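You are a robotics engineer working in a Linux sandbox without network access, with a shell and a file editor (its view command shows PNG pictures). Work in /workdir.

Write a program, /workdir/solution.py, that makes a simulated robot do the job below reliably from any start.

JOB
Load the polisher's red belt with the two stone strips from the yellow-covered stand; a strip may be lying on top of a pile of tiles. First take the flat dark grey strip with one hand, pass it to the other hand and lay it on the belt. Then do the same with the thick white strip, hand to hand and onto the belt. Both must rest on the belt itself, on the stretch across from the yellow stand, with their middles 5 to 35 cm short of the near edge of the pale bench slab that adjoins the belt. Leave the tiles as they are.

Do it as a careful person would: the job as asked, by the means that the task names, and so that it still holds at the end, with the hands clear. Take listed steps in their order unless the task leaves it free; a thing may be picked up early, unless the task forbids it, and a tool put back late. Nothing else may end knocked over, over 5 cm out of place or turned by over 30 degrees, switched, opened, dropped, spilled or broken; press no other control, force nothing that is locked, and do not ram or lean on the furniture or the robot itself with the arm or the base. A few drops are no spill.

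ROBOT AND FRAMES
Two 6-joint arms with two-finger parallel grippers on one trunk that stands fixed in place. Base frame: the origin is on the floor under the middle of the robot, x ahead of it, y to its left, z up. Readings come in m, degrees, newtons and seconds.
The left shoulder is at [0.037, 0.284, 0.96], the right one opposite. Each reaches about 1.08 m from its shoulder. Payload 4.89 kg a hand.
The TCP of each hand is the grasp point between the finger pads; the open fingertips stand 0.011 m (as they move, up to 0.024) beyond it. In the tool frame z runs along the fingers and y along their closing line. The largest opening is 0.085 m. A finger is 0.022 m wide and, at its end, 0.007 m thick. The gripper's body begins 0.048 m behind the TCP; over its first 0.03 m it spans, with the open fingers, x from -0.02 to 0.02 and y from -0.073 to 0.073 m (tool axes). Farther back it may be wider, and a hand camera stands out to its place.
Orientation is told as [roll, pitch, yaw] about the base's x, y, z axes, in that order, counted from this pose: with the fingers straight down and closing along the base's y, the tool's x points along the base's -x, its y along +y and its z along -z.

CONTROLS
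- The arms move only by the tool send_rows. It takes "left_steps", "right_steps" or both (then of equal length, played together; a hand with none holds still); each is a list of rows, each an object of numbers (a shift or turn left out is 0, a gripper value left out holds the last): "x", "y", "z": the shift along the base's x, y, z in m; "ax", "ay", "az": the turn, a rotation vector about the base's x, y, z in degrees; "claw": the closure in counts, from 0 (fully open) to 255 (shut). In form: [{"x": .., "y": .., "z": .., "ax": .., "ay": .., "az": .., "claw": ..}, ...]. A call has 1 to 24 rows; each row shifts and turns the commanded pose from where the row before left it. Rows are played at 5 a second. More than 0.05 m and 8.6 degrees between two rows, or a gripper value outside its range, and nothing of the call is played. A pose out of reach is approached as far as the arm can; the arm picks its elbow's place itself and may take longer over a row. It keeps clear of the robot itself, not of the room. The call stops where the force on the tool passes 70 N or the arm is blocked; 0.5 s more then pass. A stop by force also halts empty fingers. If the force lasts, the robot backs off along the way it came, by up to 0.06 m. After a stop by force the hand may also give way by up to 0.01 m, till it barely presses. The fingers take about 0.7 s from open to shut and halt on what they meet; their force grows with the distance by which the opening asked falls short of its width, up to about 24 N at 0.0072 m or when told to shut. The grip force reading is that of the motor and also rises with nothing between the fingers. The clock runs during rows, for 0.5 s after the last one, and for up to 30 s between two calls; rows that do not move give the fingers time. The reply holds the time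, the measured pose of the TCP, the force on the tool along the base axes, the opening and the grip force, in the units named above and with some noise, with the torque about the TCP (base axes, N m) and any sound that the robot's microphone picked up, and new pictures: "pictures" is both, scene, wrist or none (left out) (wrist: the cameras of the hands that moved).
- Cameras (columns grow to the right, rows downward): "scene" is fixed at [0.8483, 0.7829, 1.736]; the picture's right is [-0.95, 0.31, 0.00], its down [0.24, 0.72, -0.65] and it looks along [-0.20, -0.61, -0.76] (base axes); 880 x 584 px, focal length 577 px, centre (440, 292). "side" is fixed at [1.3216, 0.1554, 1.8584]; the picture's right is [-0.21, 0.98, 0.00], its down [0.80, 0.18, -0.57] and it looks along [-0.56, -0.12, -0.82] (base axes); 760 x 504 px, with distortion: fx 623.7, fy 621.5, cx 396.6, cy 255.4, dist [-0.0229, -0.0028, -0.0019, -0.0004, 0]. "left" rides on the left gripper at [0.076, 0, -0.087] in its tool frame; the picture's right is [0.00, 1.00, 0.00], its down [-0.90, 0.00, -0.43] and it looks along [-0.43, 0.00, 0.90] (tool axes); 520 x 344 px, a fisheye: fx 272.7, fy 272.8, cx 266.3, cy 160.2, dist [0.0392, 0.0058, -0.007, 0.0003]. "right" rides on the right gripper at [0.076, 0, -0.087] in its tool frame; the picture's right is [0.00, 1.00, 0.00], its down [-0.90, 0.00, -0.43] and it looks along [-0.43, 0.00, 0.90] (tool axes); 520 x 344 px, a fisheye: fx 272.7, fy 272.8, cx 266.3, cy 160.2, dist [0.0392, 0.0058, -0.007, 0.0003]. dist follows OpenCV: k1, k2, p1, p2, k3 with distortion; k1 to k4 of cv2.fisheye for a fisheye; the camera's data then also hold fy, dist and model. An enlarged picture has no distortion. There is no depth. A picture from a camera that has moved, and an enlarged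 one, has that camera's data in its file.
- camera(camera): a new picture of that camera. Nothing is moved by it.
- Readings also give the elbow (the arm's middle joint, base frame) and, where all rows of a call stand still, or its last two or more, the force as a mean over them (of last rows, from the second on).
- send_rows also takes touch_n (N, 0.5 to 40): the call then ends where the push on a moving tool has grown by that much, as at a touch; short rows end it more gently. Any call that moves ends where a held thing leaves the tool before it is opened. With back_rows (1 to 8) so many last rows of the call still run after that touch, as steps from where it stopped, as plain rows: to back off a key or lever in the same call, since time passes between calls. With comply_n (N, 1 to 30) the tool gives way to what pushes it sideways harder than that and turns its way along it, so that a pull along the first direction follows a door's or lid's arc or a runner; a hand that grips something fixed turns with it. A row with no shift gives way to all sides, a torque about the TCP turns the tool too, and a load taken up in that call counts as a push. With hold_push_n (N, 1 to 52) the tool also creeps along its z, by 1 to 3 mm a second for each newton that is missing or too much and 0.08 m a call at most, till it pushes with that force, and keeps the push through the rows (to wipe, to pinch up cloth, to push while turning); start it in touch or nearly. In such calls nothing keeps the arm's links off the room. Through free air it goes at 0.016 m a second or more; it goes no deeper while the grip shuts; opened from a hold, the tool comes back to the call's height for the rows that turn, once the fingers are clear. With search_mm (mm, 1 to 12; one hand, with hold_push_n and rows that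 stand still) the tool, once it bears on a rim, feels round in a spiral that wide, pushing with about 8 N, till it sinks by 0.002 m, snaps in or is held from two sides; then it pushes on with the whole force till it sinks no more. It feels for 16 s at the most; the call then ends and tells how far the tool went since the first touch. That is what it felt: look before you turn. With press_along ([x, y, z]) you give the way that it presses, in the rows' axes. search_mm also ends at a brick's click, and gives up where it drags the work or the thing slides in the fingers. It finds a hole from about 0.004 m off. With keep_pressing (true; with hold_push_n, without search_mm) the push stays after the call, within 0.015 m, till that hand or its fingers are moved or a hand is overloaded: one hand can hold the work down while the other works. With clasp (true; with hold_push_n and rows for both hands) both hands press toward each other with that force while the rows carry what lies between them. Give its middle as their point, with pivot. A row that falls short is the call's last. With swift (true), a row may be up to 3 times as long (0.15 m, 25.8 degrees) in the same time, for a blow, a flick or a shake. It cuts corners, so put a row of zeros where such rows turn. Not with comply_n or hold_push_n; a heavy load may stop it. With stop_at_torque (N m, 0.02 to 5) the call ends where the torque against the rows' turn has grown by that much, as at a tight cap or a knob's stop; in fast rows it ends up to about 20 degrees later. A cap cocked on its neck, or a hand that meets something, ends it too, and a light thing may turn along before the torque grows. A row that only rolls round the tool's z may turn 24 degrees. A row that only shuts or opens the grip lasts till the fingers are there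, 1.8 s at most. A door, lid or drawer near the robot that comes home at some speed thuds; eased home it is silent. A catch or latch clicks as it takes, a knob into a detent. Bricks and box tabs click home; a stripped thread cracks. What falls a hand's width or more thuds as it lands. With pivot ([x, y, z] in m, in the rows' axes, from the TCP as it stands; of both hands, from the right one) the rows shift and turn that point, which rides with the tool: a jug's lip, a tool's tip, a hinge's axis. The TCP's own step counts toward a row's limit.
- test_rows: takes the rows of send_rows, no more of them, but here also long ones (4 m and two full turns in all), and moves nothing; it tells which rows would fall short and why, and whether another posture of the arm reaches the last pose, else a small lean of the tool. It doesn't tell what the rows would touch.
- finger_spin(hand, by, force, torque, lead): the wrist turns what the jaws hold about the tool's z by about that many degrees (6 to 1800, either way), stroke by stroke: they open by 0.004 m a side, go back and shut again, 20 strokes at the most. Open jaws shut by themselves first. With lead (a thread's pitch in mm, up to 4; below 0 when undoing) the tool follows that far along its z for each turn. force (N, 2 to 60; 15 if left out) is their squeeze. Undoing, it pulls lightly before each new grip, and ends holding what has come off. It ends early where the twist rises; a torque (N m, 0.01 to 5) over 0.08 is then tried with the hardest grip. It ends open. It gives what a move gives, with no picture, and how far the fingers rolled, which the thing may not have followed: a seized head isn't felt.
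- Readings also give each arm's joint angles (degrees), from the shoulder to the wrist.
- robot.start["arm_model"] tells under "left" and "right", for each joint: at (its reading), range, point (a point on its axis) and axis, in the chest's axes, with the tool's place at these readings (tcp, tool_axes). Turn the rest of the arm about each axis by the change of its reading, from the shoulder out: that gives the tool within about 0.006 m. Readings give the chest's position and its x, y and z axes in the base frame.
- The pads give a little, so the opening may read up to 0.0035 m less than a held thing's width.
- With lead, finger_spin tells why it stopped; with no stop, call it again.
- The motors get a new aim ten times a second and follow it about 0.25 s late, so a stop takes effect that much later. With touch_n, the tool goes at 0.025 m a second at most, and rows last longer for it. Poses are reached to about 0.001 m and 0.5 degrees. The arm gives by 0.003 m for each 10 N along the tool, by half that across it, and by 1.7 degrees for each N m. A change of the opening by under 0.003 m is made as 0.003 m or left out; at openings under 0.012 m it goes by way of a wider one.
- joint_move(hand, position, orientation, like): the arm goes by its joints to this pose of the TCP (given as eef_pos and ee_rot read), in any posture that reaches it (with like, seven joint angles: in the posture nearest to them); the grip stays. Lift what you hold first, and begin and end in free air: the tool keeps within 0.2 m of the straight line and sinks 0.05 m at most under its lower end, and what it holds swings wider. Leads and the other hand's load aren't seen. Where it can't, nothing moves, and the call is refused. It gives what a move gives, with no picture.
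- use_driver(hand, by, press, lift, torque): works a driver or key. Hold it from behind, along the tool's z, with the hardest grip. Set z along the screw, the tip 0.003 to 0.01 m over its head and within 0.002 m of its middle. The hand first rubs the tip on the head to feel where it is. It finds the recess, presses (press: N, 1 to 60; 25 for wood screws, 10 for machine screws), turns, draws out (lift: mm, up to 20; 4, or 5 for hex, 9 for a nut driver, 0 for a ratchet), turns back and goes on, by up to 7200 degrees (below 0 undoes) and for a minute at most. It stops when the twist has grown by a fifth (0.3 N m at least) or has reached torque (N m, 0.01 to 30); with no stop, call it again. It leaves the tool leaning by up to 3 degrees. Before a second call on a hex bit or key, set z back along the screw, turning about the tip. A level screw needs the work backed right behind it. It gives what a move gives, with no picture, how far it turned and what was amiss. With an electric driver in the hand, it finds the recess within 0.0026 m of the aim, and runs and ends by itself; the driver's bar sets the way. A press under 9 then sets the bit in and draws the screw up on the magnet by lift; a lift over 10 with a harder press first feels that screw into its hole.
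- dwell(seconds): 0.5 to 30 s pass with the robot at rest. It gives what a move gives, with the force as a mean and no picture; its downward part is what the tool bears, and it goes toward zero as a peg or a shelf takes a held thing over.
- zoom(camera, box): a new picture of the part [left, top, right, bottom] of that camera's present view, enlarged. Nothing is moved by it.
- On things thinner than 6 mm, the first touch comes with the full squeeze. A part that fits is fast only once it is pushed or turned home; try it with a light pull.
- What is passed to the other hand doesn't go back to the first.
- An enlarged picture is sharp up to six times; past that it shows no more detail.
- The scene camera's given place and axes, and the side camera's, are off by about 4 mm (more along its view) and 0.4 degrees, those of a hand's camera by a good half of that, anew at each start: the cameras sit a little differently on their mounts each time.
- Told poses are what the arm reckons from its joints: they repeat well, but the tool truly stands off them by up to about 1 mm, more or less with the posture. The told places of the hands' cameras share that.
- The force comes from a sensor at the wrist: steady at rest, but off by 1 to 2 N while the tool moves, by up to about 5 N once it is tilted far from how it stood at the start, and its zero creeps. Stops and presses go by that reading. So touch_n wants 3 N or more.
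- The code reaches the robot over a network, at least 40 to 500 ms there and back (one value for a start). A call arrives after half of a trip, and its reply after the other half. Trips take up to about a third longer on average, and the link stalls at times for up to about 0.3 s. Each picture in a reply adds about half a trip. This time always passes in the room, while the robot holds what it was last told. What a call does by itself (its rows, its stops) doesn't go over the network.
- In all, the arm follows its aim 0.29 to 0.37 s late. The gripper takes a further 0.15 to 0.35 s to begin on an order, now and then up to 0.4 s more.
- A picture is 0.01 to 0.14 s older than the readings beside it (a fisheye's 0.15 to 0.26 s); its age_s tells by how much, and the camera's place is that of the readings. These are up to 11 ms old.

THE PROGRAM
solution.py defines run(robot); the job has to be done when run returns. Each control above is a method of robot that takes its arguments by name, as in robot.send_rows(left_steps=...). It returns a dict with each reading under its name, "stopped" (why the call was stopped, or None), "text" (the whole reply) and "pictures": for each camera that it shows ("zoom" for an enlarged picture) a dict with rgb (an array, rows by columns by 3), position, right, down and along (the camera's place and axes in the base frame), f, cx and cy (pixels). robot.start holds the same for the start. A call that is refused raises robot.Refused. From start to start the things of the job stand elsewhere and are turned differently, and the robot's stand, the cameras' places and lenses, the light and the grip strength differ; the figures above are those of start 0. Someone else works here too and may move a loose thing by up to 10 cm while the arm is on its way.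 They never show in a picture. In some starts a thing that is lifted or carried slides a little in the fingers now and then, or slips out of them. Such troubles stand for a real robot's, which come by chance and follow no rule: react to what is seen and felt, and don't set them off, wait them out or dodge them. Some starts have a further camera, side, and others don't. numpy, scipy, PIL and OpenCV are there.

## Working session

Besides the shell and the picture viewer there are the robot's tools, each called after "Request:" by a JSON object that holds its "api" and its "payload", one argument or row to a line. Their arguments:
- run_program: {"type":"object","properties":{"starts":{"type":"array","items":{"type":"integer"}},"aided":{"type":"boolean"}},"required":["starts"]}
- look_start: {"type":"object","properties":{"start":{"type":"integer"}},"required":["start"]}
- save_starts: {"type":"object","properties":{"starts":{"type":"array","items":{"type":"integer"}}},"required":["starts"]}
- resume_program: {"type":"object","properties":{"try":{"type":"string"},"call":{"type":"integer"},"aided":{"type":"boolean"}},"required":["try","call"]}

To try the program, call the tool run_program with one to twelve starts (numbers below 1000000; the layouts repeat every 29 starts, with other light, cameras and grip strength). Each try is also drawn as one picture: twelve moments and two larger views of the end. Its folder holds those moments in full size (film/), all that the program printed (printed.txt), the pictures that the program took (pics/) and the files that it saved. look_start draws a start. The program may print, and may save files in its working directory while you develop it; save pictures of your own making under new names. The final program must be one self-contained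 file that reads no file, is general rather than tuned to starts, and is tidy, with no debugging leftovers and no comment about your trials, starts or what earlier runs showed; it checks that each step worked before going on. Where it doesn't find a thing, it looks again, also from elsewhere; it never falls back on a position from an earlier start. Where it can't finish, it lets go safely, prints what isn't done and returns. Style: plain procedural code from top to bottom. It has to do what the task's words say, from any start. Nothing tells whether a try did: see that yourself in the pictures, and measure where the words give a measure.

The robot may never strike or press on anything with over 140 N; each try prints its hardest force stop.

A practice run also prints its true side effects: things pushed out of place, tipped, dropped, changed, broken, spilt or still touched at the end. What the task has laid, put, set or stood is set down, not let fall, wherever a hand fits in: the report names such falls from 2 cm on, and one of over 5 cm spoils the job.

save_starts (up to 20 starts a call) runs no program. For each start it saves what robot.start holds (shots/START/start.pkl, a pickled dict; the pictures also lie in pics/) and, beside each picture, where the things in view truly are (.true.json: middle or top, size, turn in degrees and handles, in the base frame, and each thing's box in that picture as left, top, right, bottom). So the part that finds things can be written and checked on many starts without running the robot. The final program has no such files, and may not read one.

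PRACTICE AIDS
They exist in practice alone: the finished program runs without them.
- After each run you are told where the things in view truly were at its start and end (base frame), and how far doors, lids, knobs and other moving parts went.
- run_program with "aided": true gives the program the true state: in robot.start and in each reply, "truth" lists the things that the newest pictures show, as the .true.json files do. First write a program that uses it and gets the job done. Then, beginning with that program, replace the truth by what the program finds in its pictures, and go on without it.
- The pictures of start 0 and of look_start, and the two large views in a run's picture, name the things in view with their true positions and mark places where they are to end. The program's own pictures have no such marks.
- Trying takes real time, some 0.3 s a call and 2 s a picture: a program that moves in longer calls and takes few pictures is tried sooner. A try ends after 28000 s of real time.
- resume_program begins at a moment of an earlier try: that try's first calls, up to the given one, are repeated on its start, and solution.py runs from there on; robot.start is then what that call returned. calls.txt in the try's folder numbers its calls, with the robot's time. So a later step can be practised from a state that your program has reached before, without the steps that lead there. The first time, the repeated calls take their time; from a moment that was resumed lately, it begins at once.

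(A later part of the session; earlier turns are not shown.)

```bash
cd /workdir; cat > tab.py <<'E'
import pickle,json,glob,os,sys
import numpy as np
for s in sorted(int(x) for x in os.listdir('shots')):
    d=pickle.load(open(f'shots/{s}/start.pkl','rb'))
    T={}
    for f in glob.glob(f'shots/{s}/pics/*.true.json'):
        for t in json.load(open(f))['things']:
            T[t['name']]=t
    print(s, 'cams',list(d['pictures']), 'L',d['left_eef_pos'],'R',d['right_eef_pos'],'chest',d['chest position'], 'scene',d['pictures']['scene']['position'])
    for n,t in T.items():
        print('    ',n,{k:v for k,v in t.items() if k not in('name','box')})
E
python3 tab.py
```

```text
0 cams ['scene', 'right', 'left', 'side'] L [0.5207, 0.2076, 1.1528] R [0.5053, -0.2423, 1.1669] chest [0.0002, 0.0001, 0.9599] scene [0.8483 0.7829 1.736 ]
     broken stone strip {'centre': [0.665, 0.429, 0.806], 'size': [0.201, 0.02, 0.012], 'yaw': -101.0, 'tilt': 0, 'foot_top_z': [0.8, 0.812]}
     start of the belt {'top': [0.8, -0.406, 0.83], 'size': [0.13, 0.34], 'yaw': -90.0}
     stone strip {'centre': [0.869, 0.415, 0.984], 'size': [0.239, 0.026, 0.03], 'yaw': 0.0, 'tilt': 0, 'foot_top_z': [0.969, 0.999]}
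     raw tile {'centre': [0.868, 0.421, 0.964], 'size': [0.12, 0.15, 0.01], 'yaw': -85.0, 'tilt': 0, 'foot_top_z': [0.959, 0.969]}
1 cams ['scene', 'right', 'left', 'side'] L [0.4977, 0.2589, 1.194] R [0.5243, -0.1986, 1.1706] chest [0.0002, -0.0, 0.9599] scene [1.2757 0.5788 1.6921]
     broken stone strip {'centre': [0.684, 0.414, 0.806], 'size': [0.201, 0.02, 0.012], 'yaw': -99.0, 'tilt': 0, 'foot_top_z': [0.8, 0.812]}
     start of the belt {'top': [0.8, -0.406, 0.83], 'size': [0.13, 0.34], 'yaw': -90.0}
     stone strip {'centre': [0.869, 0.415, 0.984], 'size': [0.239, 0.026, 0.03], 'yaw': 0.0, 'tilt': 0, 'foot_top_z': [0.969, 0.999]}
2 cams ['scene', 'right', 'left', 'side'] L [0.5036, 0.246, 1.1527] R [0.5111, -0.2289, 1.1278] chest [0.0002, -0.0, 0.9602] scene [ 1.1422 -0.5684  1.7825]
     broken stone strip {'centre': [0.727, 0.395, 0.806], 'size': [0.201, 0.02, 0.012], 'yaw': 65.0, 'tilt': 0, 'foot_top_z': [0.8, 0.812]}
     start of the belt {'top': [0.85, -0.406, 0.83], 'size': [0.13, 0.34], 'yaw': -90.0}
     stone strip {'centre': [0.919, 0.415, 0.984], 'size': [0.239, 0.026, 0.03], 'yaw': 0.0, 'tilt': 0, 'foot_top_z': [0.969, 0.999]}
3 cams ['scene', 'right', 'left', 'side'] L [0.4501, 0.1495, 1.2215] R [0.5626, -0.2493, 1.1662] chest [-0.0002, -0.0001, 0.9599] scene [ 1.4596 -0.4579  1.5969]
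     broken stone strip {'centre': [0.755, 0.375, 0.806], 'size': [0.201, 0.02, 0.012], 'yaw': 50.0, 'tilt': 0, 'foot_top_z': [0.8, 0.812]}
     start of the belt {'top': [0.85, -0.406, 0.83], 'size': [0.13, 0.34], 'yaw': -90.0}
     stone strip {'centre': [0.919, 0.415, 0.984], 'size': [0.239, 0.026, 0.03], 'yaw': 0.0, 'tilt': 0, 'foot_top_z': [0.969, 0.999]}
4 cams ['scene', 'right', 'left', 'side'] L [0.5403, 0.2622, 1.138] R [0.5143, -0.2229, 1.1696] chest [0.0001, 0.0002, 0.96] scene [ 0.8548 -0.8568  1.552 ]
     broken stone strip {'centre': [0.699, 0.38, 0.806], 'size': [0.201, 0.02, 0.012], 'yaw': 58.0, 'tilt': 0, 'foot_top_z': [0.8, 0.812]}
     start of the belt {'top': [0.8, -0.406, 0.83], 'size': [0.13, 0.34], 'yaw': -90.0}
     stone strip {'centre': [0.869, 0.415, 0.984], 'size': [0.239, 0.026, 0.03], 'yaw': 0.0, 'tilt': 0, 'foot_top_z': [0.969, 0.999]}
     raw tile {'centre': [0.868, 0.418, 0.884], 'size': [0.12, 0.15, 0.01], 'yaw': -87.0, 'tilt': 0, 'foot_top_z': [0.879, 0.889]}
5 cams ['scene', 'right', 'left', 'side'] L [0.4975, 0.2593, 1.1956] R [0.5113, -0.2294, 1.1874] chest [-0.0, -0.0001, 0.96] scene [0.9587 0.5427 1.8617]
     broken stone strip {'centre': [0.671, 0.383, 0.806], 'size': [0.201, 0.02, 0.012], 'yaw': -92.0, 'tilt': 0, 'foot_top_z': [0.8, 0.812]}
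     start of the belt {'top': [0.8, -0.406, 0.83], 'size': [0.13, 0.34], 'yaw': -90.0}
     stone strip {'centre': [0.869, 0.415, 0.984], 'size': [0.239, 0.026, 0.03], 'yaw': 0.0, 'tilt': 0, 'foot_top_z': [0.969, 0.999]}
6 cams ['scene', 'right', 'left', 'side'] L [0.5065, 0.2405, 1.1831] R [0.5062, -0.2402, 1.1804] chest [-0.0001, -0.0, 0.9601] scene [ 1.4303 -0.1849  1.7583]
     broken stone strip {'centre': [0.688, 0.448, 0.806], 'size': [0.201, 0.02, 0.012], 'yaw': 87.0, 'tilt': 0, 'foot_top_z': [0.8, 0.812]}
     start of the belt {'top': [0.8, -0.406, 0.83], 'size': [0.13, 0.34], 'yaw': -90.0}
     stone strip {'centre': [0.869, 0.415, 0.984], 'size': [0.239, 0.026, 0.03], 'yaw': 0.0, 'tilt': 0, 'foot_top_z': [0.969, 0.999]}
7 cams ['scene', 'right', 'left', 'side'] L [0.5328, 0.1745, 1.155] R [0.4785, -0.2917, 1.2168] chest [-0.0001, 0.0001, 0.9599] scene [ 1.3091 -0.6186  1.6265]
     broken stone strip {'centre': [0.68, 0.344, 0.806], 'size': [0.201, 0.02, 0.012], 'yaw': -83.0, 'tilt': 0, 'foot_top_z': [0.8, 0.812]}
     start of the belt {'top': [0.8, -0.456, 0.83], 'size': [0.13, 0.34], 'yaw': -90.0}
     stone strip {'centre': [0.869, 0.365, 0.984], 'size': [0.239, 0.026, 0.03], 'yaw': 0.0, 'tilt': 0, 'foot_top_z': [0.969, 0.999]}
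     raw tile {'centre': [0.873, 0.372, 0.944], 'size': [0.12, 0.15, 0.01], 'yaw': -88.0, 'tilt': 0, 'foot_top_z': [0.939, 0.949]}
8 cams ['scene', 'right', 'left', 'side'] L [0.4548, 0.1351, 1.1988] R [0.5867, -0.2962, 1.1815] chest [0.0001, 0.0, 0.9599] scene [1.0269 0.605  1.7886]
     broken stone strip {'centre': [0.686, 0.373, 0.806], 'size': [0.201, 0.02, 0.012], 'yaw': -108.0, 'tilt': 0, 'foot_top_z': [0.8, 0.812]}
     start of the belt {'top': [0.8, -0.456, 0.83], 'size': [0.13, 0.34], 'yaw': -90.0}
     stone strip {'centre': [0.869, 0.365, 0.984], 'size': [0.239, 0.026, 0.03], 'yaw': 0.0, 'tilt': 0, 'foot_top_z': [0.969, 0.999]}
9 cams ['scene', 'right', 'left', 'side'] L [0.5421, 0.1463, 1.1355] R [0.5081, -0.2379, 1.2164] chest [0.0, 0.0001, 0.9599] scene [1.3251 0.1859 1.8634]
     broken stone strip {'centre': [0.755, 0.356, 0.806], 'size': [0.201, 0.02, 0.012], 'yaw': -84.0, 'tilt': 0, 'foot_top_z': [0.8, 0.812]}
     start of the belt {'top': [0.85, -0.456, 0.83], 'size': [0.13, 0.34], 'yaw': -90.0}
     stone strip {'centre': [0.919, 0.365, 0.984], 'size': [0.239, 0.026, 0.03], 'yaw': 0.0, 'tilt': 0, 'foot_top_z': [0.969, 0.999]}
10 cams ['scene', 'right', 'left', 'side'] L [0.5191, 0.211, 1.2136] R [0.5352, -0.1675, 1.1865] chest [-0.0002, 0.0, 0.96] scene [ 1.3507 -0.4323  1.7489]
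     broken stone strip {'centre': [0.712, 0.431, 0.806], 'size': [0.201, 0.02, 0.012], 'yaw': 91.0, 'tilt': 0, 'foot_top_z': [0.8, 0.812]}
     start of the belt {'top': [0.85, -0.406, 0.83], 'size': [0.13, 0.34], 'yaw': -90.0}
     stone strip {'centre': [0.919, 0.415, 0.984], 'size': [0.239, 0.026, 0.03], 'yaw': 0.0, 'tilt': 0, 'foot_top_z': [0.969, 0.999]}
11 cams ['scene', 'right', 'left', 'side'] L [0.51, 0.2323, 1.1545] R [0.4961, -0.2599, 1.1365] chest [-0.0001, 0.0, 0.9599] scene [1.2949 0.1772 1.8675]
     broken stone strip {'centre': [0.683, 0.416, 0.806], 'size': [0.201, 0.02, 0.012], 'yaw': -100.0, 'tilt': 0, 'foot_top_z': [0.8, 0.812]}
     start of the belt {'top': [0.8, -0.406, 0.83], 'size': [0.13, 0.34], 'yaw': -90.0}
     stone strip {'centre': [0.869, 0.415, 0.984], 'size': [0.239, 0.026, 0.03], 'yaw': 0.0, 'tilt': 0, 'foot_top_z': [0.969, 0.999]}
     raw tile {'centre': [0.868, 0.422, 0.964], 'size': [0.12, 0.15, 0.01], 'yaw': -85.0, 'tilt': 0, 'foot_top_z': [0.959, 0.969]}
12 cams ['scene', 'right', 'left', 'side'] L [0.6128, 0.2552, 1.1294] R [0.4445, -0.1652, 1.2229] chest [-0.0001, -0.0001, 0.9599] scene [1.3337 0.3079 1.7849]
     broken stone strip {'centre': [0.675, 0.392, 0.806], 'size': [0.201, 0.02, 0.012], 'yaw': -98.0, 'tilt': 0, 'foot_top_z': [0.8, 0.812]}
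     start of the belt {'top': [0.8, -0.406, 0.83], 'size': [0.13, 0.34], 'yaw': -90.0}
     stone strip {'centre': [0.869, 0.415, 0.984], 'size': [0.239, 0.026, 0.03], 'yaw': 0.0, 'tilt': 0, 'foot_top_z': [0.969, 0.999]}
     raw tile {'centre': [0.867, 0.419, 0.845], 'size': [0.12, 0.15, 0.01], 'yaw': -86.0, 'tilt': 0, 'foot_top_z': [0.84, 0.85]}
13 cams ['scene', 'right', 'left', 'side'] L [0.5058, 0.241, 1.1226] R [0.5274, -0.1898, 1.1524] chest [0.0, 0.0, 0.96] scene [ 0.8321 -0.6896  1.7686]
     broken stone strip {'centre': [0.711, 0.472, 0.806], 'size': [0.201, 0.02, 0.012], 'yaw': -93.0, 'tilt': 0, 'foot_top_z': [0.8, 0.812]}
     start of the belt {'top': [0.8, -0.406, 0.83], 'size': [0.13, 0.34], 'yaw': -90.0}
     stone strip {'centre': [0.869, 0.415, 0.984], 'size': [0.239, 0.026, 0.03], 'yaw': 0.0, 'tilt': 0, 'foot_top_z': [0.969, 0.999]}
     raw tile {'centre': [0.871, 0.424, 0.934], 'size': [0.12, 0.15, 0.01], 'yaw': -87.0, 'tilt': 0, 'foot_top_z': [0.929, 0.939]}
14 cams ['scene', 'right', 'left', 'side'] L [0.5887, 0.2781, 1.158] R [0.4392, -0.179, 1.2193] chest [0.0001, 0.0, 0.9599] scene [0.7495 0.6616 1.8161]
     broken stone strip {'centre': [0.684, 0.391, 0.806], 'size': [0.201, 0.02, 0.012], 'yaw': 75.0, 'tilt': 0, 'foot_top_z': [0.8, 0.812]}
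     start of the belt {'top': [0.8, -0.406, 0.83], 'size': [0.13, 0.34], 'yaw': -90.0}
     stone strip {'centre': [0.869, 0.415, 0.984], 'size': [0.239, 0.026, 0.03], 'yaw': 0.0, 'tilt': 0, 'foot_top_z': [0.969, 0.999]}
     raw tile {'centre': [0.867, 0.419, 0.845], 'size': [0.12, 0.15, 0.01], 'yaw': -86.0, 'tilt': 0, 'foot_top_z': [0.84, 0.85]}
15 cams ['scene', 'right', 'left', 'side'] L [0.4599, 0.118, 1.2201] R [0.4886, -0.2748, 1.201] chest [-0.0001, 0.0001, 0.96] scene [ 1.2982 -0.5198  1.753 ]
     broken stone strip {'centre': [0.739, 0.333, 0.806], 'size': [0.201, 0.02, 0.012], 'yaw': -86.0, 'tilt': 0, 'foot_top_z': [0.8, 0.812]}
     start of the belt {'top': [0.85, -0.456, 0.83], 'size': [0.13, 0.34], 'yaw': -90.0}
     stone strip {'centre': [0.919, 0.365, 0.984], 'size': [0.239, 0.026, 0.03], 'yaw': 0.0, 'tilt': 0, 'foot_top_z': [0.969, 0.999]}
16 cams ['scene', 'right', 'left', 'side'] L [0.2996, 0.7733, 1.1484] R [0.4708, 0.0537, 1.1501] chest [-0.0001, 0.0001, 0.96] scene [1.3548 0.4937 1.5891]
     broken stone strip {'centre': [0.192, 0.713, 0.806], 'size': [0.201, 0.02, 0.012], 'yaw': -37.0, 'tilt': 0, 'foot_top_z': [0.8, 0.812]}
     start of the belt {'top': [0.853, 0.208, 0.83], 'size': [0.13, 0.34], 'yaw': -45.0}
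     stone strip {'centre': [0.32, 0.837, 0.984], 'size': [0.239, 0.026, 0.03], 'yaw': 45.0, 'tilt': 0, 'foot_top_z': [0.969, 0.999]}
     raw tile {'centre': [0.316, 0.839, 0.845], 'size': [0.12, 0.15, 0.01], 'yaw': -41.0, 'tilt': 0, 'foot_top_z': [0.84, 0.85]}
17 cams ['scene', 'right', 'left', 'side'] L [0.5992, 0.2759, 1.1373] R [0.5174, -0.2153, 1.1875] chest [-0.0001, 0.0, 0.96] scene [1.3657 0.7307 2.0892]
     broken stone strip {'centre': [0.732, 0.47, 0.806], 'size': [0.201, 0.02, 0.012], 'yaw': -84.0, 'tilt': 0, 'foot_top_z': [0.8, 0.812]}
     start of the belt {'top': [0.85, -0.356, 0.83], 'size': [0.13, 0.34], 'yaw': -90.0}
     stone strip {'centre': [0.919, 0.465, 0.984], 'size': [0.239, 0.026, 0.03], 'yaw': 0.0, 'tilt': 0, 'foot_top_z': [0.969, 0.999]}
     raw tile {'centre': [0.919, 0.469, 0.894], 'size': [0.12, 0.15, 0.01], 'yaw': -89.0, 'tilt': 0, 'foot_top_z': [0.889, 0.899]}
18 cams ['scene', 'right', 'left', 'side'] L [0.5581, 0.2279, 1.1752] R [0.5134, -0.2248, 1.2094] chest [-0.0, -0.0001, 0.9601] scene [0.9272 0.7043 1.719 ]
     broken stone strip {'centre': [0.667, 0.356, 0.806], 'size': [0.201, 0.02, 0.012], 'yaw': -100.0, 'tilt': 0, 'foot_top_z': [0.8, 0.812]}
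     start of the belt {'top': [0.8, -0.456, 0.83], 'size': [0.13, 0.34], 'yaw': -90.0}
     stone strip {'centre': [0.869, 0.365, 0.984], 'size': [0.239, 0.026, 0.03], 'yaw': 0.0, 'tilt': 0, 'foot_top_z': [0.969, 0.999]}
     raw tile {'centre': [0.868, 0.368, 0.884], 'size': [0.12, 0.15, 0.01], 'yaw': -87.0, 'tilt': 0, 'foot_top_z': [0.879, 0.889]}
19 cams ['scene', 'right', 'left', 'side'] L [0.5971, 0.2423, 1.1286] R [0.6144, -0.33, 1.1272] chest [-0.0, 0.0, 0.9601] scene [ 1.1513 -0.6719  1.655 ]
     broken stone strip {'centre': [0.698, 0.402, 0.806], 'size': [0.201, 0.02, 0.012], 'yaw': -89.0, 'tilt': 0, 'foot_top_z': [0.8, 0.812]}
     start of the belt {'top': [0.8, -0.406, 0.83], 'size': [0.13, 0.34], 'yaw': -90.0}
     stone strip {'centre': [0.869, 0.415, 0.984], 'size': [0.239, 0.026, 0.03], 'yaw': 0.0, 'tilt': 0, 'foot_top_z': [0.969, 0.999]}
     raw tile {'centre': [0.867, 0.419, 0.845], 'size': [0.12, 0.15, 0.01], 'yaw': -86.0, 'tilt': 0, 'foot_top_z': [0.84, 0.85]}
20 cams ['scene', 'right', 'left', 'side'] L [0.5267, 0.192, 1.1693] R [0.5327, -0.1743, 1.156] chest [-0.0, -0.0001, 0.9599] scene [ 0.9692 -0.7389  1.6999]
     broken stone strip {'centre': [0.721, 0.421, 0.806], 'size': [0.201, 0.02, 0.012], 'yaw': -76.0, 'tilt': 0, 'foot_top_z': [0.8, 0.812]}
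     start of the belt {'top': [0.85, -0.406, 0.83], 'size': [0.13, 0.34], 'yaw': -90.0}
     stone strip {'centre': [0.919, 0.415, 0.984], 'size': [0.239, 0.026, 0.03], 'yaw': 0.0, 'tilt': 0, 'foot_top_z': [0.969, 0.999]}
21 cams ['scene', 'right', 'left', 'side'] L [0.4968, 0.2596, 1.1346] R [0.5222, -0.2033, 1.1248] chest [-0.0001, -0.0, 0.96] scene [ 1.1305 -0.6412  1.6995]
     broken stone strip {'centre': [0.676, 0.395, 0.806], 'size': [0.201, 0.02, 0.012], 'yaw': 101.0, 'tilt': 0, 'foot_top_z': [0.8, 0.812]}
     start of the belt {'top': [0.8, -0.406, 0.83], 'size': [0.13, 0.34], 'yaw': -90.0}
     stone strip {'centre': [0.869, 0.415, 0.984], 'size': [0.239, 0.026, 0.03], 'yaw': 0.0, 'tilt': 0, 'foot_top_z': [0.969, 0.999]}
     raw tile {'centre': [0.868, 0.421, 0.964], 'size': [0.12, 0.15, 0.01], 'yaw': -85.0, 'tilt': 0, 'foot_top_z': [0.959, 0.969]}
22 cams ['scene', 'right', 'left', 'side'] L [0.4993, 0.2551, 1.2161] R [0.4406, -0.1765, 1.2155] chest [0.0001, -0.0002, 0.9602] scene [1.2217 0.3164 1.8607]
     broken stone strip {'centre': [0.681, 0.391, 0.806], 'size': [0.201, 0.02, 0.012], 'yaw': 102.0, 'tilt': 0, 'foot_top_z': [0.8, 0.812]}
     start of the belt {'top': [0.8, -0.406, 0.83], 'size': [0.13, 0.34], 'yaw': -90.0}
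     stone strip {'centre': [0.869, 0.415, 0.984], 'size': [0.239, 0.026, 0.03], 'yaw': 0.0, 'tilt': 0, 'foot_top_z': [0.969, 0.999]}
23 cams ['scene', 'right', 'left', 'side'] L [0.515, 0.2211, 1.1472] R [0.451, -0.1462, 1.2004] chest [0.0, 0.0, 0.96] scene [1.1179 0.6019 1.7866]
     broken stone strip {'centre': [0.693, 0.42, 0.806], 'size': [0.201, 0.02, 0.012], 'yaw': -83.0, 'tilt': 0, 'foot_top_z': [0.8, 0.812]}
     start of the belt {'top': [0.8, -0.406, 0.83], 'size': [0.13, 0.34], 'yaw': -90.0}
     stone strip {'centre': [0.869, 0.415, 0.984], 'size': [0.239, 0.026, 0.03], 'yaw': 0.0, 'tilt': 0, 'foot_top_z': [0.969, 0.999]}
     raw tile {'centre': [0.868, 0.422, 0.964], 'size': [0.12, 0.15, 0.01], 'yaw': -85.0, 'tilt': 0, 'foot_top_z': [0.959, 0.969]}
24 cams ['scene', 'right', 'left', 'side'] L [0.5286, 0.1875, 1.1275] R [0.4483, -0.155, 1.2002] chest [0.0001, -0.0001, 0.9601] scene [ 0.8028 -0.8081  1.6342]
     broken stone strip {'centre': [0.707, 0.397, 0.806], 'size': [0.201, 0.02, 0.012], 'yaw': -86.0, 'tilt': 0, 'foot_top_z': [0.8, 0.812]}
     start of the belt {'top': [0.8, -0.406, 0.83], 'size': [0.13, 0.34], 'yaw': -90.0}
     stone strip {'centre': [0.869, 0.415, 0.984], 'size': [0.239, 0.026, 0.03], 'yaw': 0.0, 'tilt': 0, 'foot_top_z': [0.969, 0.999]}
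     raw tile {'centre': [0.868, 0.422, 0.964], 'size': [0.12, 0.15, 0.01], 'yaw': -85.0, 'tilt': 0, 'foot_top_z': [0.959, 0.969]}
25 cams ['scene', 'right', 'left', 'side'] L [0.5245, 0.1969, 1.1352] R [0.5713, -0.2682, 1.1489] chest [0.0001, -0.0, 0.96] scene [ 0.8623 -0.7952  1.6476]
     broken stone strip {'centre': [0.674, 0.435, 0.806], 'size': [0.201, 0.02, 0.012], 'yaw': 77.0, 'tilt': 0, 'foot_top_z': [0.8, 0.812]}
     start of the belt {'top': [0.8, -0.406, 0.83], 'size': [0.13, 0.34], 'yaw': -90.0}
     stone strip {'centre': [0.869, 0.415, 0.984], 'size': [0.239, 0.026, 0.03], 'yaw': 0.0, 'tilt': 0, 'foot_top_z': [0.969, 0.999]}
     raw tile {'centre': [0.868, 0.421, 0.964], 'size': [0.12, 0.15, 0.01], 'yaw': -85.0, 'tilt': 0, 'foot_top_z': [0.959, 0.969]}
26 cams ['scene', 'right', 'left', 'side'] L [0.5845, 0.2374, 1.145] R [0.524, -0.1994, 1.1711] chest [-0.0, -0.0001, 0.96] scene [ 1.3203 -0.4992  1.6861]
     broken stone strip {'centre': [0.688, 0.428, 0.806], 'size': [0.201, 0.02, 0.012], 'yaw': 92.0, 'tilt': 0, 'foot_top_z': [0.8, 0.812]}
     start of the belt {'top': [0.8, -0.406, 0.83], 'size': [0.13, 0.34], 'yaw': -90.0}
     stone strip {'centre': [0.869, 0.415, 0.984], 'size': [0.239, 0.026, 0.03], 'yaw': 0.0, 'tilt': 0, 'foot_top_z': [0.969, 0.999]}
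     raw tile {'centre': [0.871, 0.42, 0.854], 'size': [0.12, 0.15, 0.01], 'yaw': -86.0, 'tilt': 0, 'foot_top_z': [0.849, 0.859]}
27 cams ['scene', 'right', 'left', 'side'] L [0.5058, 0.2417, 1.1439] R [0.4969, -0.2589, 1.2169] chest [-0.0001, 0.0001, 0.96] scene [ 1.4782 -0.3237  1.6807]
     broken stone strip {'centre': [0.737, 0.394, 0.806], 'size': [0.201, 0.02, 0.012], 'yaw': 73.0, 'tilt': 0, 'foot_top_z': [0.8, 0.812]}
     start of the belt {'top': [0.85, -0.406, 0.83], 'size': [0.13, 0.34], 'yaw': -90.0}
     stone strip {'centre': [0.919, 0.415, 0.984], 'size': [0.239, 0.026, 0.03], 'yaw': 0.0, 'tilt': 0, 'foot_top_z': [0.969, 0.999]}
28 cams ['scene', 'right', 'left', 'side'] L [0.5276, 0.1871, 1.1348] R [0.4441, -0.1662, 1.2249] chest [-0.0, 0.0001, 0.9599] scene [ 1.5556 -0.2568  1.5481]
     broken stone strip {'centre': [0.664, 0.409, 0.806], 'size': [0.201, 0.02, 0.012], 'yaw': -98.0, 'tilt': 0, 'foot_top_z': [0.8, 0.812]}
     start of the belt {'top': [0.8, -0.406, 0.83], 'size': [0.13, 0.34], 'yaw': -90.0}
     stone strip {'centre': [0.869, 0.415, 0.984], 'size': [0.239, 0.026, 0.03], 'yaw': 0.0, 'tilt': 0, 'foot_top_z': [0.969, 0.999]}
     raw tile {'centre': [0.868, 0.422, 0.964], 'size': [0.12, 0.15, 0.01], 'yaw': -85.0, 'tilt': 0, 'foot_top_z': [0.959, 0.969]}
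29 cams ['scene', 'right', 'left', 'side'] L [0.5833, 0.2739, 1.173] R [0.5086, -0.2361, 1.2058] chest [0.0001, -0.0001, 0.9601] scene [ 1.347  -0.2204  1.8101]
     broken stone strip {'centre': [0.665, 0.429, 0.806], 'size': [0.201, 0.02, 0.012], 'yaw': -101.0, 'tilt': 0, 'foot_top_z': [0.8, 0.812]}
     start of the belt {'top': [0.8, -0.406, 0.83], 'size': [0.13, 0.34], 'yaw': -90.0}
     stone strip {'centre': [0.869, 0.415, 0.984], 'size': [0.239, 0.026, 0.03], 'yaw': 0.0, 'tilt': 0, 'foot_top_z': [0.969, 0.999]}
     raw tile {'centre': [0.873, 0.42, 0.864], 'size': [0.12, 0.15, 0.01], 'yaw': -85.0, 'tilt': 0, 'foot_top_z': [0.859, 0.869]}
30 cams ['scene', 'right', 'left', 'side'] L [0.511, 0.23, 1.2238] R [0.5175, -0.2153, 1.1455] chest [-0.0001, -0.0001, 0.96] scene [ 0.9361 -0.6501  1.7809]
     broken stone strip {'centre': [0.684, 0.414, 0.806], 'size': [0.201, 0.02, 0.012], 'yaw': -99.0, 'tilt': 0, 'foot_top_z': [0.8, 0.812]}
     start of the belt {'top': [0.8, -0.406, 0.83], 'size': [0.13, 0.34], 'yaw': -90.0}
     stone strip {'centre': [0.869, 0.415, 0.984], 'size': [0.239, 0.026, 0.03], 'yaw': 0.0, 'tilt': 0, 'foot_top_z': [0.969, 0.999]}
31 cams ['scene', 'right', 'left', 'side'] L [0.5087, 0.2347, 1.1698] R [0.5882, -0.2098, 1.1394] chest [-0.0, -0.0, 0.96] scene [ 1.4117 -0.2327  1.7796]
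     broken stone strip {'centre': [0.727, 0.395, 0.806], 'size': [0.201, 0.02, 0.012], 'yaw': 65.0, 'tilt': 0, 'foot_top_z': [0.8, 0.812]}
     start of the belt {'top': [0.85, -0.406, 0.83], 'size': [0.13, 0.34], 'yaw': -90.0}
     stone strip {'centre': [0.919, 0.415, 0.984], 'size': [0.239, 0.026, 0.03], 'yaw': 0.0, 'tilt': 0, 'foot_top_z': [0.969, 0.999]}
32 cams ['scene', 'right', 'left', 'side'] L [0.441, 0.1749, 1.2186] R [0.4997, -0.2535, 1.1836] chest [0.0, 0.0001, 0.9599] scene [ 1.2228 -0.7115  1.5877]
     broken stone strip {'centre': [0.755, 0.375, 0.806], 'size': [0.201, 0.02, 0.012], 'yaw': 50.0, 'tilt': 0, 'foot_top_z': [0.8, 0.812]}
     start of the belt {'top': [0.85, -0.406, 0.83], 'size': [0.13, 0.34], 'yaw': -90.0}
     stone strip {'centre': [0.919, 0.415, 0.984], 'size': [0.239, 0.026, 0.03], 'yaw': 0.0, 'tilt': 0, 'foot_top_z': [0.969, 0.999]}
33 cams ['scene', 'right', 'left', 'side'] L [0.515, 0.2208, 1.1948] R [0.5288, -0.1855, 1.1513] chest [-0.0, -0.0001, 0.9601] scene [ 0.9067 -0.5769  1.8376]
     broken stone strip {'centre': [0.699, 0.38, 0.806], 'size': [0.201, 0.02, 0.012], 'yaw': 58.0, 'tilt': 0, 'foot_top_z': [0.8, 0.812]}
     start of the belt {'top': [0.8, -0.406, 0.83], 'size': [0.13, 0.34], 'yaw': -90.0}
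     stone strip {'centre': [0.869, 0.415, 0.984], 'size': [0.239, 0.026, 0.03], 'yaw': 0.0, 'tilt': 0, 'foot_top_z': [0.969, 0.999]}
34 cams ['scene', 'right', 'left', 'side'] L [0.5497, 0.2465, 1.1325] R [0.4917, -0.2692, 1.143] chest [0.0001, 0.0001, 0.96] scene [0.9325 1.0419 1.9024]
     broken stone strip {'centre': [0.671, 0.383, 0.806], 'size': [0.201, 0.02, 0.012], 'yaw': -92.0, 'tilt': 0, 'foot_top_z': [0.8, 0.812]}
     start of the belt {'top': [0.8, -0.406, 0.83], 'size': [0.13, 0.34], 'yaw': -90.0}
     stone strip {'centre': [0.869, 0.415, 0.984], 'size': [0.239, 0.026, 0.03], 'yaw': 0.0, 'tilt': 0, 'foot_top_z': [0.969, 0.999]}
     raw tile {'centre': [0.868, 0.418, 0.884], 'size': [0.12, 0.15, 0.01], 'yaw': -87.0, 'tilt': 0, 'foot_top_z': [0.879, 0.889]}
35 cams ['scene', 'right', 'left', 'side'] L [0.5359, 0.3012, 1.127] R [0.6318, -0.3269, 1.1359] chest [0.0001, -0.0002, 0.96] scene [ 0.8537 -0.8421  1.5788]
     broken stone strip {'centre': [0.688, 0.448, 0.806], 'size': [0.201, 0.02, 0.012], 'yaw': 87.0, 'tilt': 0, 'foot_top_z': [0.8, 0.812]}
     start of the belt {'top': [0.8, -0.406, 0.83], 'size': [0.13, 0.34], 'yaw': -90.0}
     stone strip {'centre': [0.869, 0.415, 0.984], 'size': [0.239, 0.026, 0.03], 'yaw': 0.0, 'tilt': 0, 'foot_top_z': [0.969, 0.999]}
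     raw tile {'centre': [0.871, 0.42, 0.854], 'size': [0.12, 0.15, 0.01], 'yaw': -86.0, 'tilt': 0, 'foot_top_z': [0.849, 0.859]}
36 cams ['scene', 'right', 'left', 'side'] L [0.4606, 0.1135, 1.1851] R [0.5042, -0.245, 1.1814] chest [-0.0, -0.0001, 0.9599] scene [0.7918 0.7967 1.6209]
     broken stone strip {'centre': [0.68, 0.344, 0.806], 'size': [0.201, 0.02, 0.012], 'yaw': -83.0, 'tilt': 0, 'foot_top_z': [0.8, 0.812]}
     start of the belt {'top': [0.8, -0.456, 0.83], 'size': [0.13, 0.34], 'yaw': -90.0}
     stone strip {'centre': [0.869, 0.365, 0.984], 'size': [0.239, 0.026, 0.03], 'yaw': 0.0, 'tilt': 0, 'foot_top_z': [0.969, 0.999]}
37 cams ['scene', 'right', 'left', 'side'] L [0.456, 0.1298, 1.2027] R [0.5094, -0.234, 1.1574] chest [-0.0001, -0.0001, 0.9601] scene [ 0.7584 -0.6801  1.8293]
     broken stone strip {'centre': [0.686, 0.373, 0.806], 'size': [0.201, 0.02, 0.012], 'yaw': -108.0, 'tilt': 0, 'foot_top_z': [0.8, 0.812]}
     start of the belt {'top': [0.8, -0.456, 0.83], 'size': [0.13, 0.34], 'yaw': -90.0}
     stone strip {'centre': [0.869, 0.365, 0.984], 'size': [0.239, 0.026, 0.03], 'yaw': 0.0, 'tilt': 0, 'foot_top_z': [0.969, 0.999]}
38 cams ['scene', 'right', 'left', 'side'] L [0.5332, 0.1702, 1.1824] R [0.4868, -0.2777, 1.1877] chest [0.0001, 0.0001, 0.9602] scene [ 0.8538 -0.9151  1.5527]
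     broken stone strip {'centre': [0.755, 0.356, 0.806], 'size': [0.201, 0.02, 0.012], 'yaw': -84.0, 'tilt': 0, 'foot_top_z': [0.8, 0.812]}
     start of the belt {'top': [0.85, -0.456, 0.83], 'size': [0.13, 0.34], 'yaw': -90.0}
     stone strip {'centre': [0.919, 0.365, 0.984], 'size': [0.239, 0.026, 0.03], 'yaw': 0.0, 'tilt': 0, 'foot_top_z': [0.969, 0.999]}
39 cams ['scene', 'right', 'left', 'side'] L [0.5274, 0.1907, 1.1585] R [0.5155, -0.2202, 1.151] chest [-0.0001, -0.0002, 0.96] scene [ 1.2443 -0.398   1.8438]
     broken stone strip {'centre': [0.712, 0.431, 0.806], 'size': [0.201, 0.02, 0.012], 'yaw': 91.0, 'tilt': 0, 'foot_top_z': [0.8, 0.812]}
     start of the belt {'top': [0.85, -0.406, 0.83], 'size': [0.13, 0.34], 'yaw': -90.0}
     stone strip {'centre': [0.919, 0.415, 0.984], 'size': [0.239, 0.026, 0.03], 'yaw': 0.0, 'tilt': 0, 'foot_top_z': [0.969, 0.999]}
```

```bash
cd /workdir; cat > mont.py <<'E'
import pickle,sys,cv2,numpy as np
def load(s): return pickle.load(open(f'shots/{s}/start.pkl','rb'))
def mont(ims,cols,w=None):
    if w: ims=[cv2.resize(i,(w,int(i.shape[0]*w/i.shape[1])),interpolation=cv2.INTER_AREA) for i in ims]
    H=max(i.shape[0] for i in ims);W=max(i.shape[1] for i in ims)
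    rows=(len(ims)+cols-1)//cols
    M=np.zeros((rows*H,cols*W,3),np.uint8)
    for k,i in enumerate(ims):
        M[k//cols*H:k//cols*H+i.shape[0],k%cols*W:k%cols*W+i.shape[1]]=i
    return M
if __name__=='__main__':
    cam=sys.argv[1];ss=[int(x) for x in sys.argv[2].split(',')]
    ims=[]
    for s in ss:
        i=load(s)['pictures'][cam]['rgb'][:,:,::-1].copy()
        cv2.putText(i,str(s),(5,30),0,1,(0,255,0),2);ims.append(i)
    cv2.imwrite(sys.argv[3],mont(ims,int(sys.argv[4]),int(sys.argv[5])))
E
mkdir -p v; python3 mont.py scene 1,2,3,4,5,6,7,9,13,16,17,28 v/m1.png 3 600
```

```text
(no output)
```

View /workdir/v/m1.png

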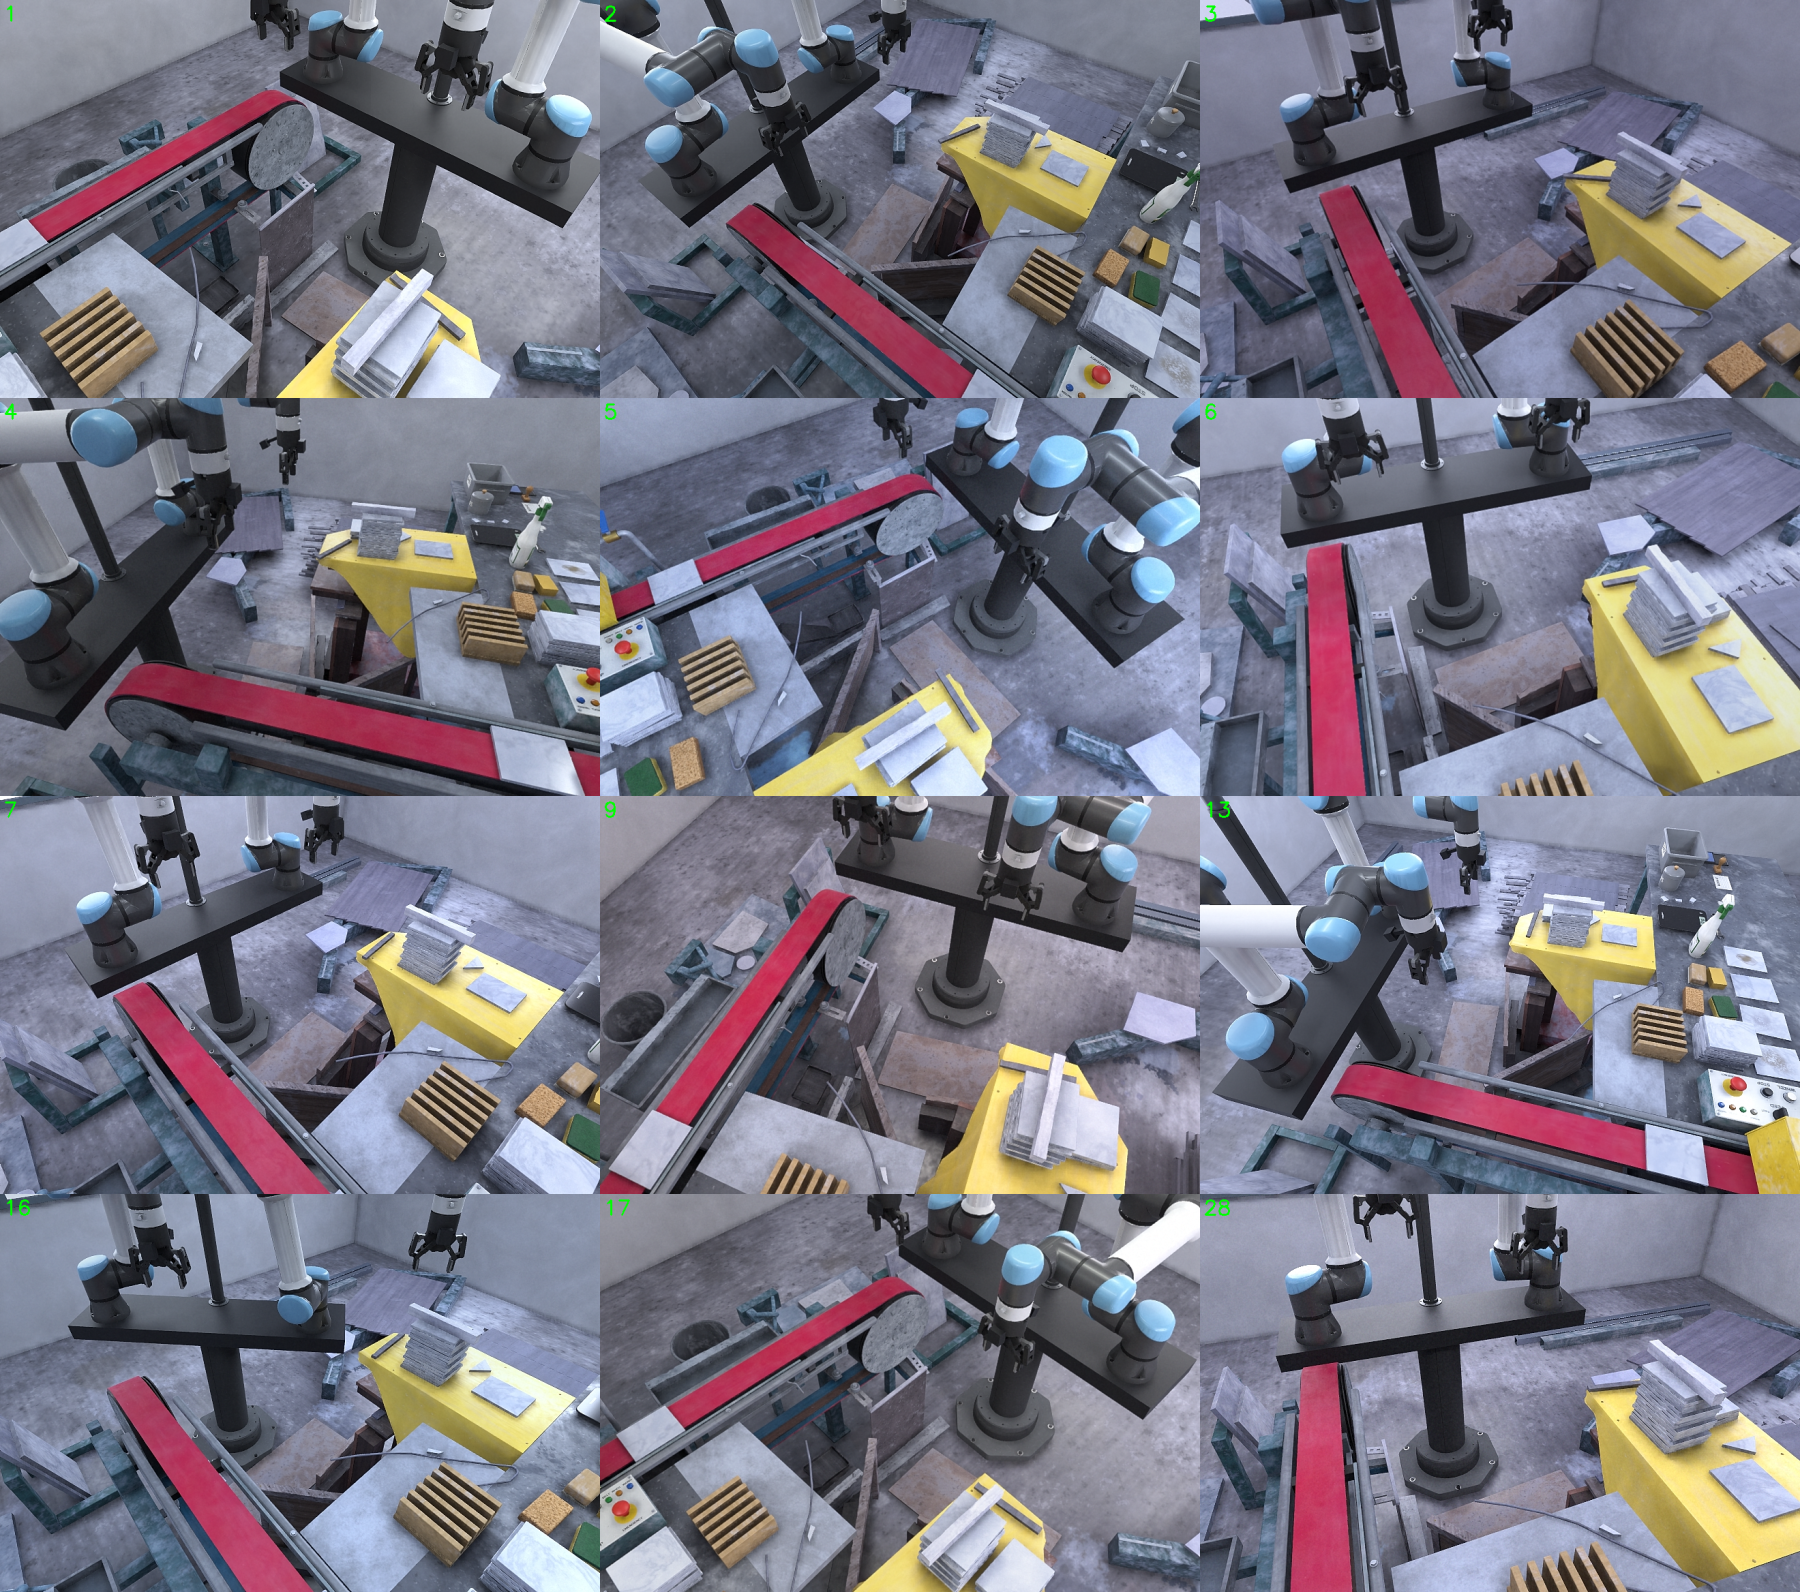

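Request:
{"api": "look_start", "payload": {
  "start": 16
}}

```text
t: 0.0
left_eef_pos: [0.2996, 0.7733, 1.1484]
left_ee_rot: [0.0, 0.0, 0.0]
left_ft_force: [0.0, 0.0, 0.0]
left_moment: [0.0, 0.0, 0.0]
left_opening: 0.0853
left_finger_force: 0.0
left_joint angles: [-74.1, -11.8, 0.0, 99.7, 87.9, 90.0, -74.1]
left_elbow: [0.0429, 0.335, 1.3759]
right_eef_pos: [0.4708, 0.0537, 1.1501]
right_ee_rot: [-0.1, 0.1, 0.0]
right_ft_force: [0.0, 0.0, 0.0]
right_moment: [0.0, 0.0, 0.0]
right_opening: 0.0853
right_finger_force: 0.0
right_joint angles: [36.7, 16.7, 0.0, 69.7, 86.2, 90.0, 36.7]
right_elbow: [0.154, -0.342, 1.3669]
chest position: [-0.0001, 0.0001, 0.96]
chest axes: [[1.0, 0.0004, 0.0], [-0.0004, 1.0, 0.0], [0.0, 0.0, 1.0]]
pictures: runs/003_start16/pics/000_scene.png, runs/003_start16/pics/000_right.png, runs/003_start16/pics/000_left.png, runs/003_start16/pics/000_side.png
```

```bash
cd /workdir; python3 -c "
from mont import *
ims=[cv2.imread(f'runs/003_start16/pics/000_{c}.png') for c in ['scene','side','left','right']]
cv2.imwrite('v/m2.png',mont(ims,2,880))
"; python3 mont.py side 1,2,3,4,5,6,7,9,13,16,17,28 v/m1.png 3 600
```

```text
(no output)
```

View /workdir/v/m2.png

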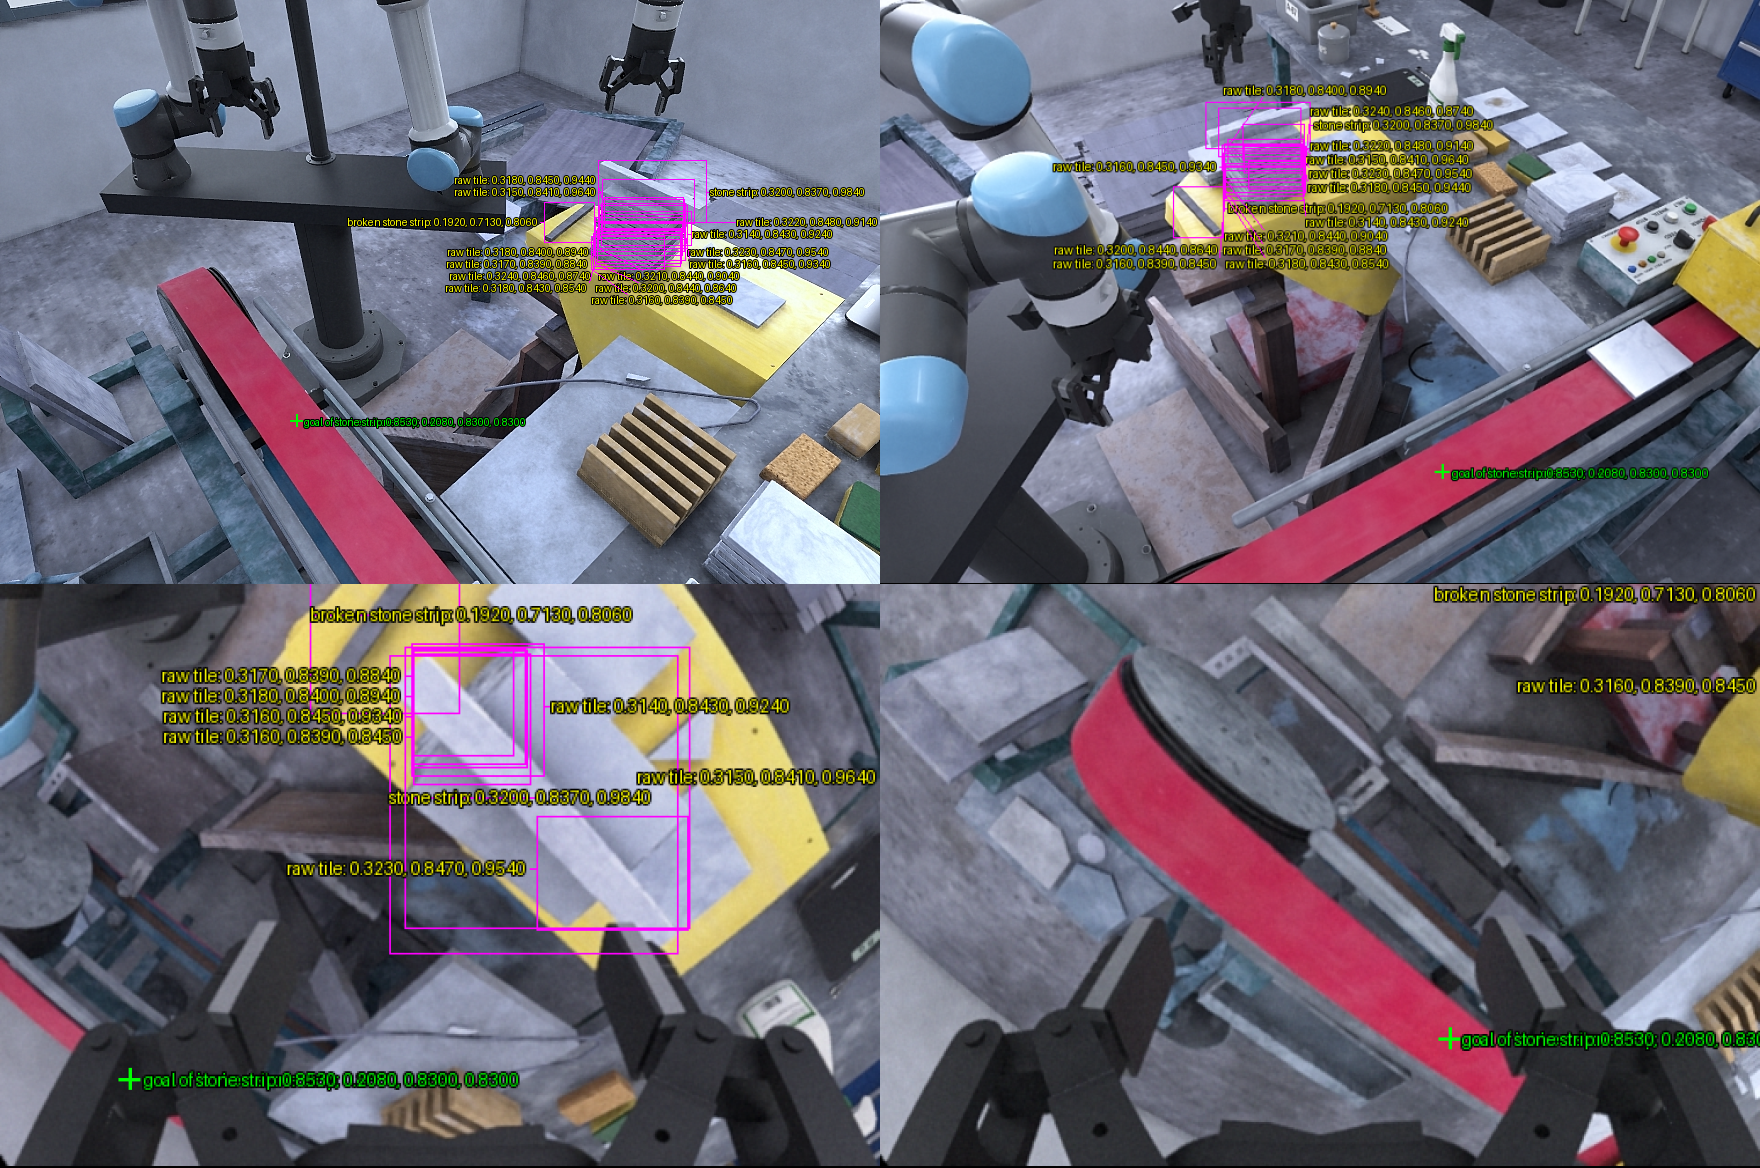

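```bash
cd /workdir; cat > cam.py <<'E'
import numpy as np, cv2, pickle, json, glob
def load(s): return pickle.load(open(f'shots/{s}/start.pkl','rb'))
def truth(s):
    T={}
    for f in glob.glob(f'shots/{s}/pics/*.true.json'):
        for t in json.load(open(f))['things']: T[t['name']]=t
    return T
def project(p,P):
    P=np.asarray(P,float); d=P-np.asarray(p['position'])
    X=d@np.asarray(p['right']);Y=d@np.asarray(p['down']);Z=d@np.asarray(p['along'])
    m=p.get('model'); fx=p['f']; fy=p.get('fy',fx)
    if m=='fisheye':
        r=np.hypot(X,Y)+1e-12; th=np.arctan2(r,Z); k=p['dist']; t2=th*th
        td=th*(1+t2*(k[0]+t2*(k[1]+t2*(k[2]+t2*k[3]))))
        x=X/r*td;y=Y/r*td; ok=th<1.35
    else:
        ok=Z>0.02; Z=np.where(ok,Z,1); x=X/Z;y=Y/Z
        if m=='radial':
            k=p['dist'];r2=x*x+y*y; ok=ok&(r2<1.5); q=1+r2*(k[0]+r2*(k[1]+r2*k[4]))
            x,y=x*q+2*k[2]*x*y+k[3]*(r2+2*x*x), y*q+k[2]*(r2+2*y*y)+2*k[3]*x*y
    return np.stack([np.where(ok,fx*x+p['cx'],-1e4),np.where(ok,fy*y+p['cy'],-1e4)],-1)
def ortho(p,z,x0,x1,y0,y1,res,o=(0,0),yaw=0):
    xs=np.arange(x1,x0,-res);ys=np.arange(y1,y0,-res)
    X,Y=np.meshgrid(xs,ys,indexing='ij')
    c,s=np.cos(yaw),np.sin(yaw)
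    P=np.stack([o[0]+c*X-s*Y,o[1]+s*X+c*Y,np.full_like(X,z)],-1)
    uv=project(p,P).astype(np.float32)
    return cv2.remap(p['rgb'],uv[...,0],uv[...,1],cv2.INTER_CUBIC)
def grid(im,x0,x1,y0,y1,res,step=0.1):
    im=im.copy()
    for x in np.arange(np.ceil(x0/step)*step,x1,step):
        r=int(round((x1-x)/res)); im[r:r+1,::3]=(0,255,0); cv2.putText(im,'%.2f'%x,(0,r),0,0.4,(0,255,0))
    for y in np.arange(np.ceil(y0/step)*step,y1,step):
        c=int(round((y1-y)/res)); im[::3,c:c+1]=(0,255,0); cv2.putText(im,'%.2f'%y,(c,10),0,0.4,(0,255,0))
    return im
def frame(s):
    t=truth(s)['start of the belt']; yaw=np.radians(t['yaw']+90); c,sn=np.cos(yaw),np.sin(yaw)
    g=np.array(t['top'][:2]); o=g-np.array([[c,-sn],[sn,c]])@np.array([0.8,-0.406])
    return o,yaw
E
python3 -c "
from cam import *
from mont import mont
ims=[]
for s,c in [(0,'scene'),(6,'scene'),(9,'scene'),(16,'side')]:
    o,yaw=frame(s)
    p=load(s)['pictures'][c]
    a=(0.2,1.5,-0.7,0.75,0.0017)
    ims.append(grid(ortho(p,0.83,*a,o,yaw),*a)[:,:,::-1])
cv2.imwrite('v/m1.png',mont(ims,2))
"
```

```text
(no output)
```

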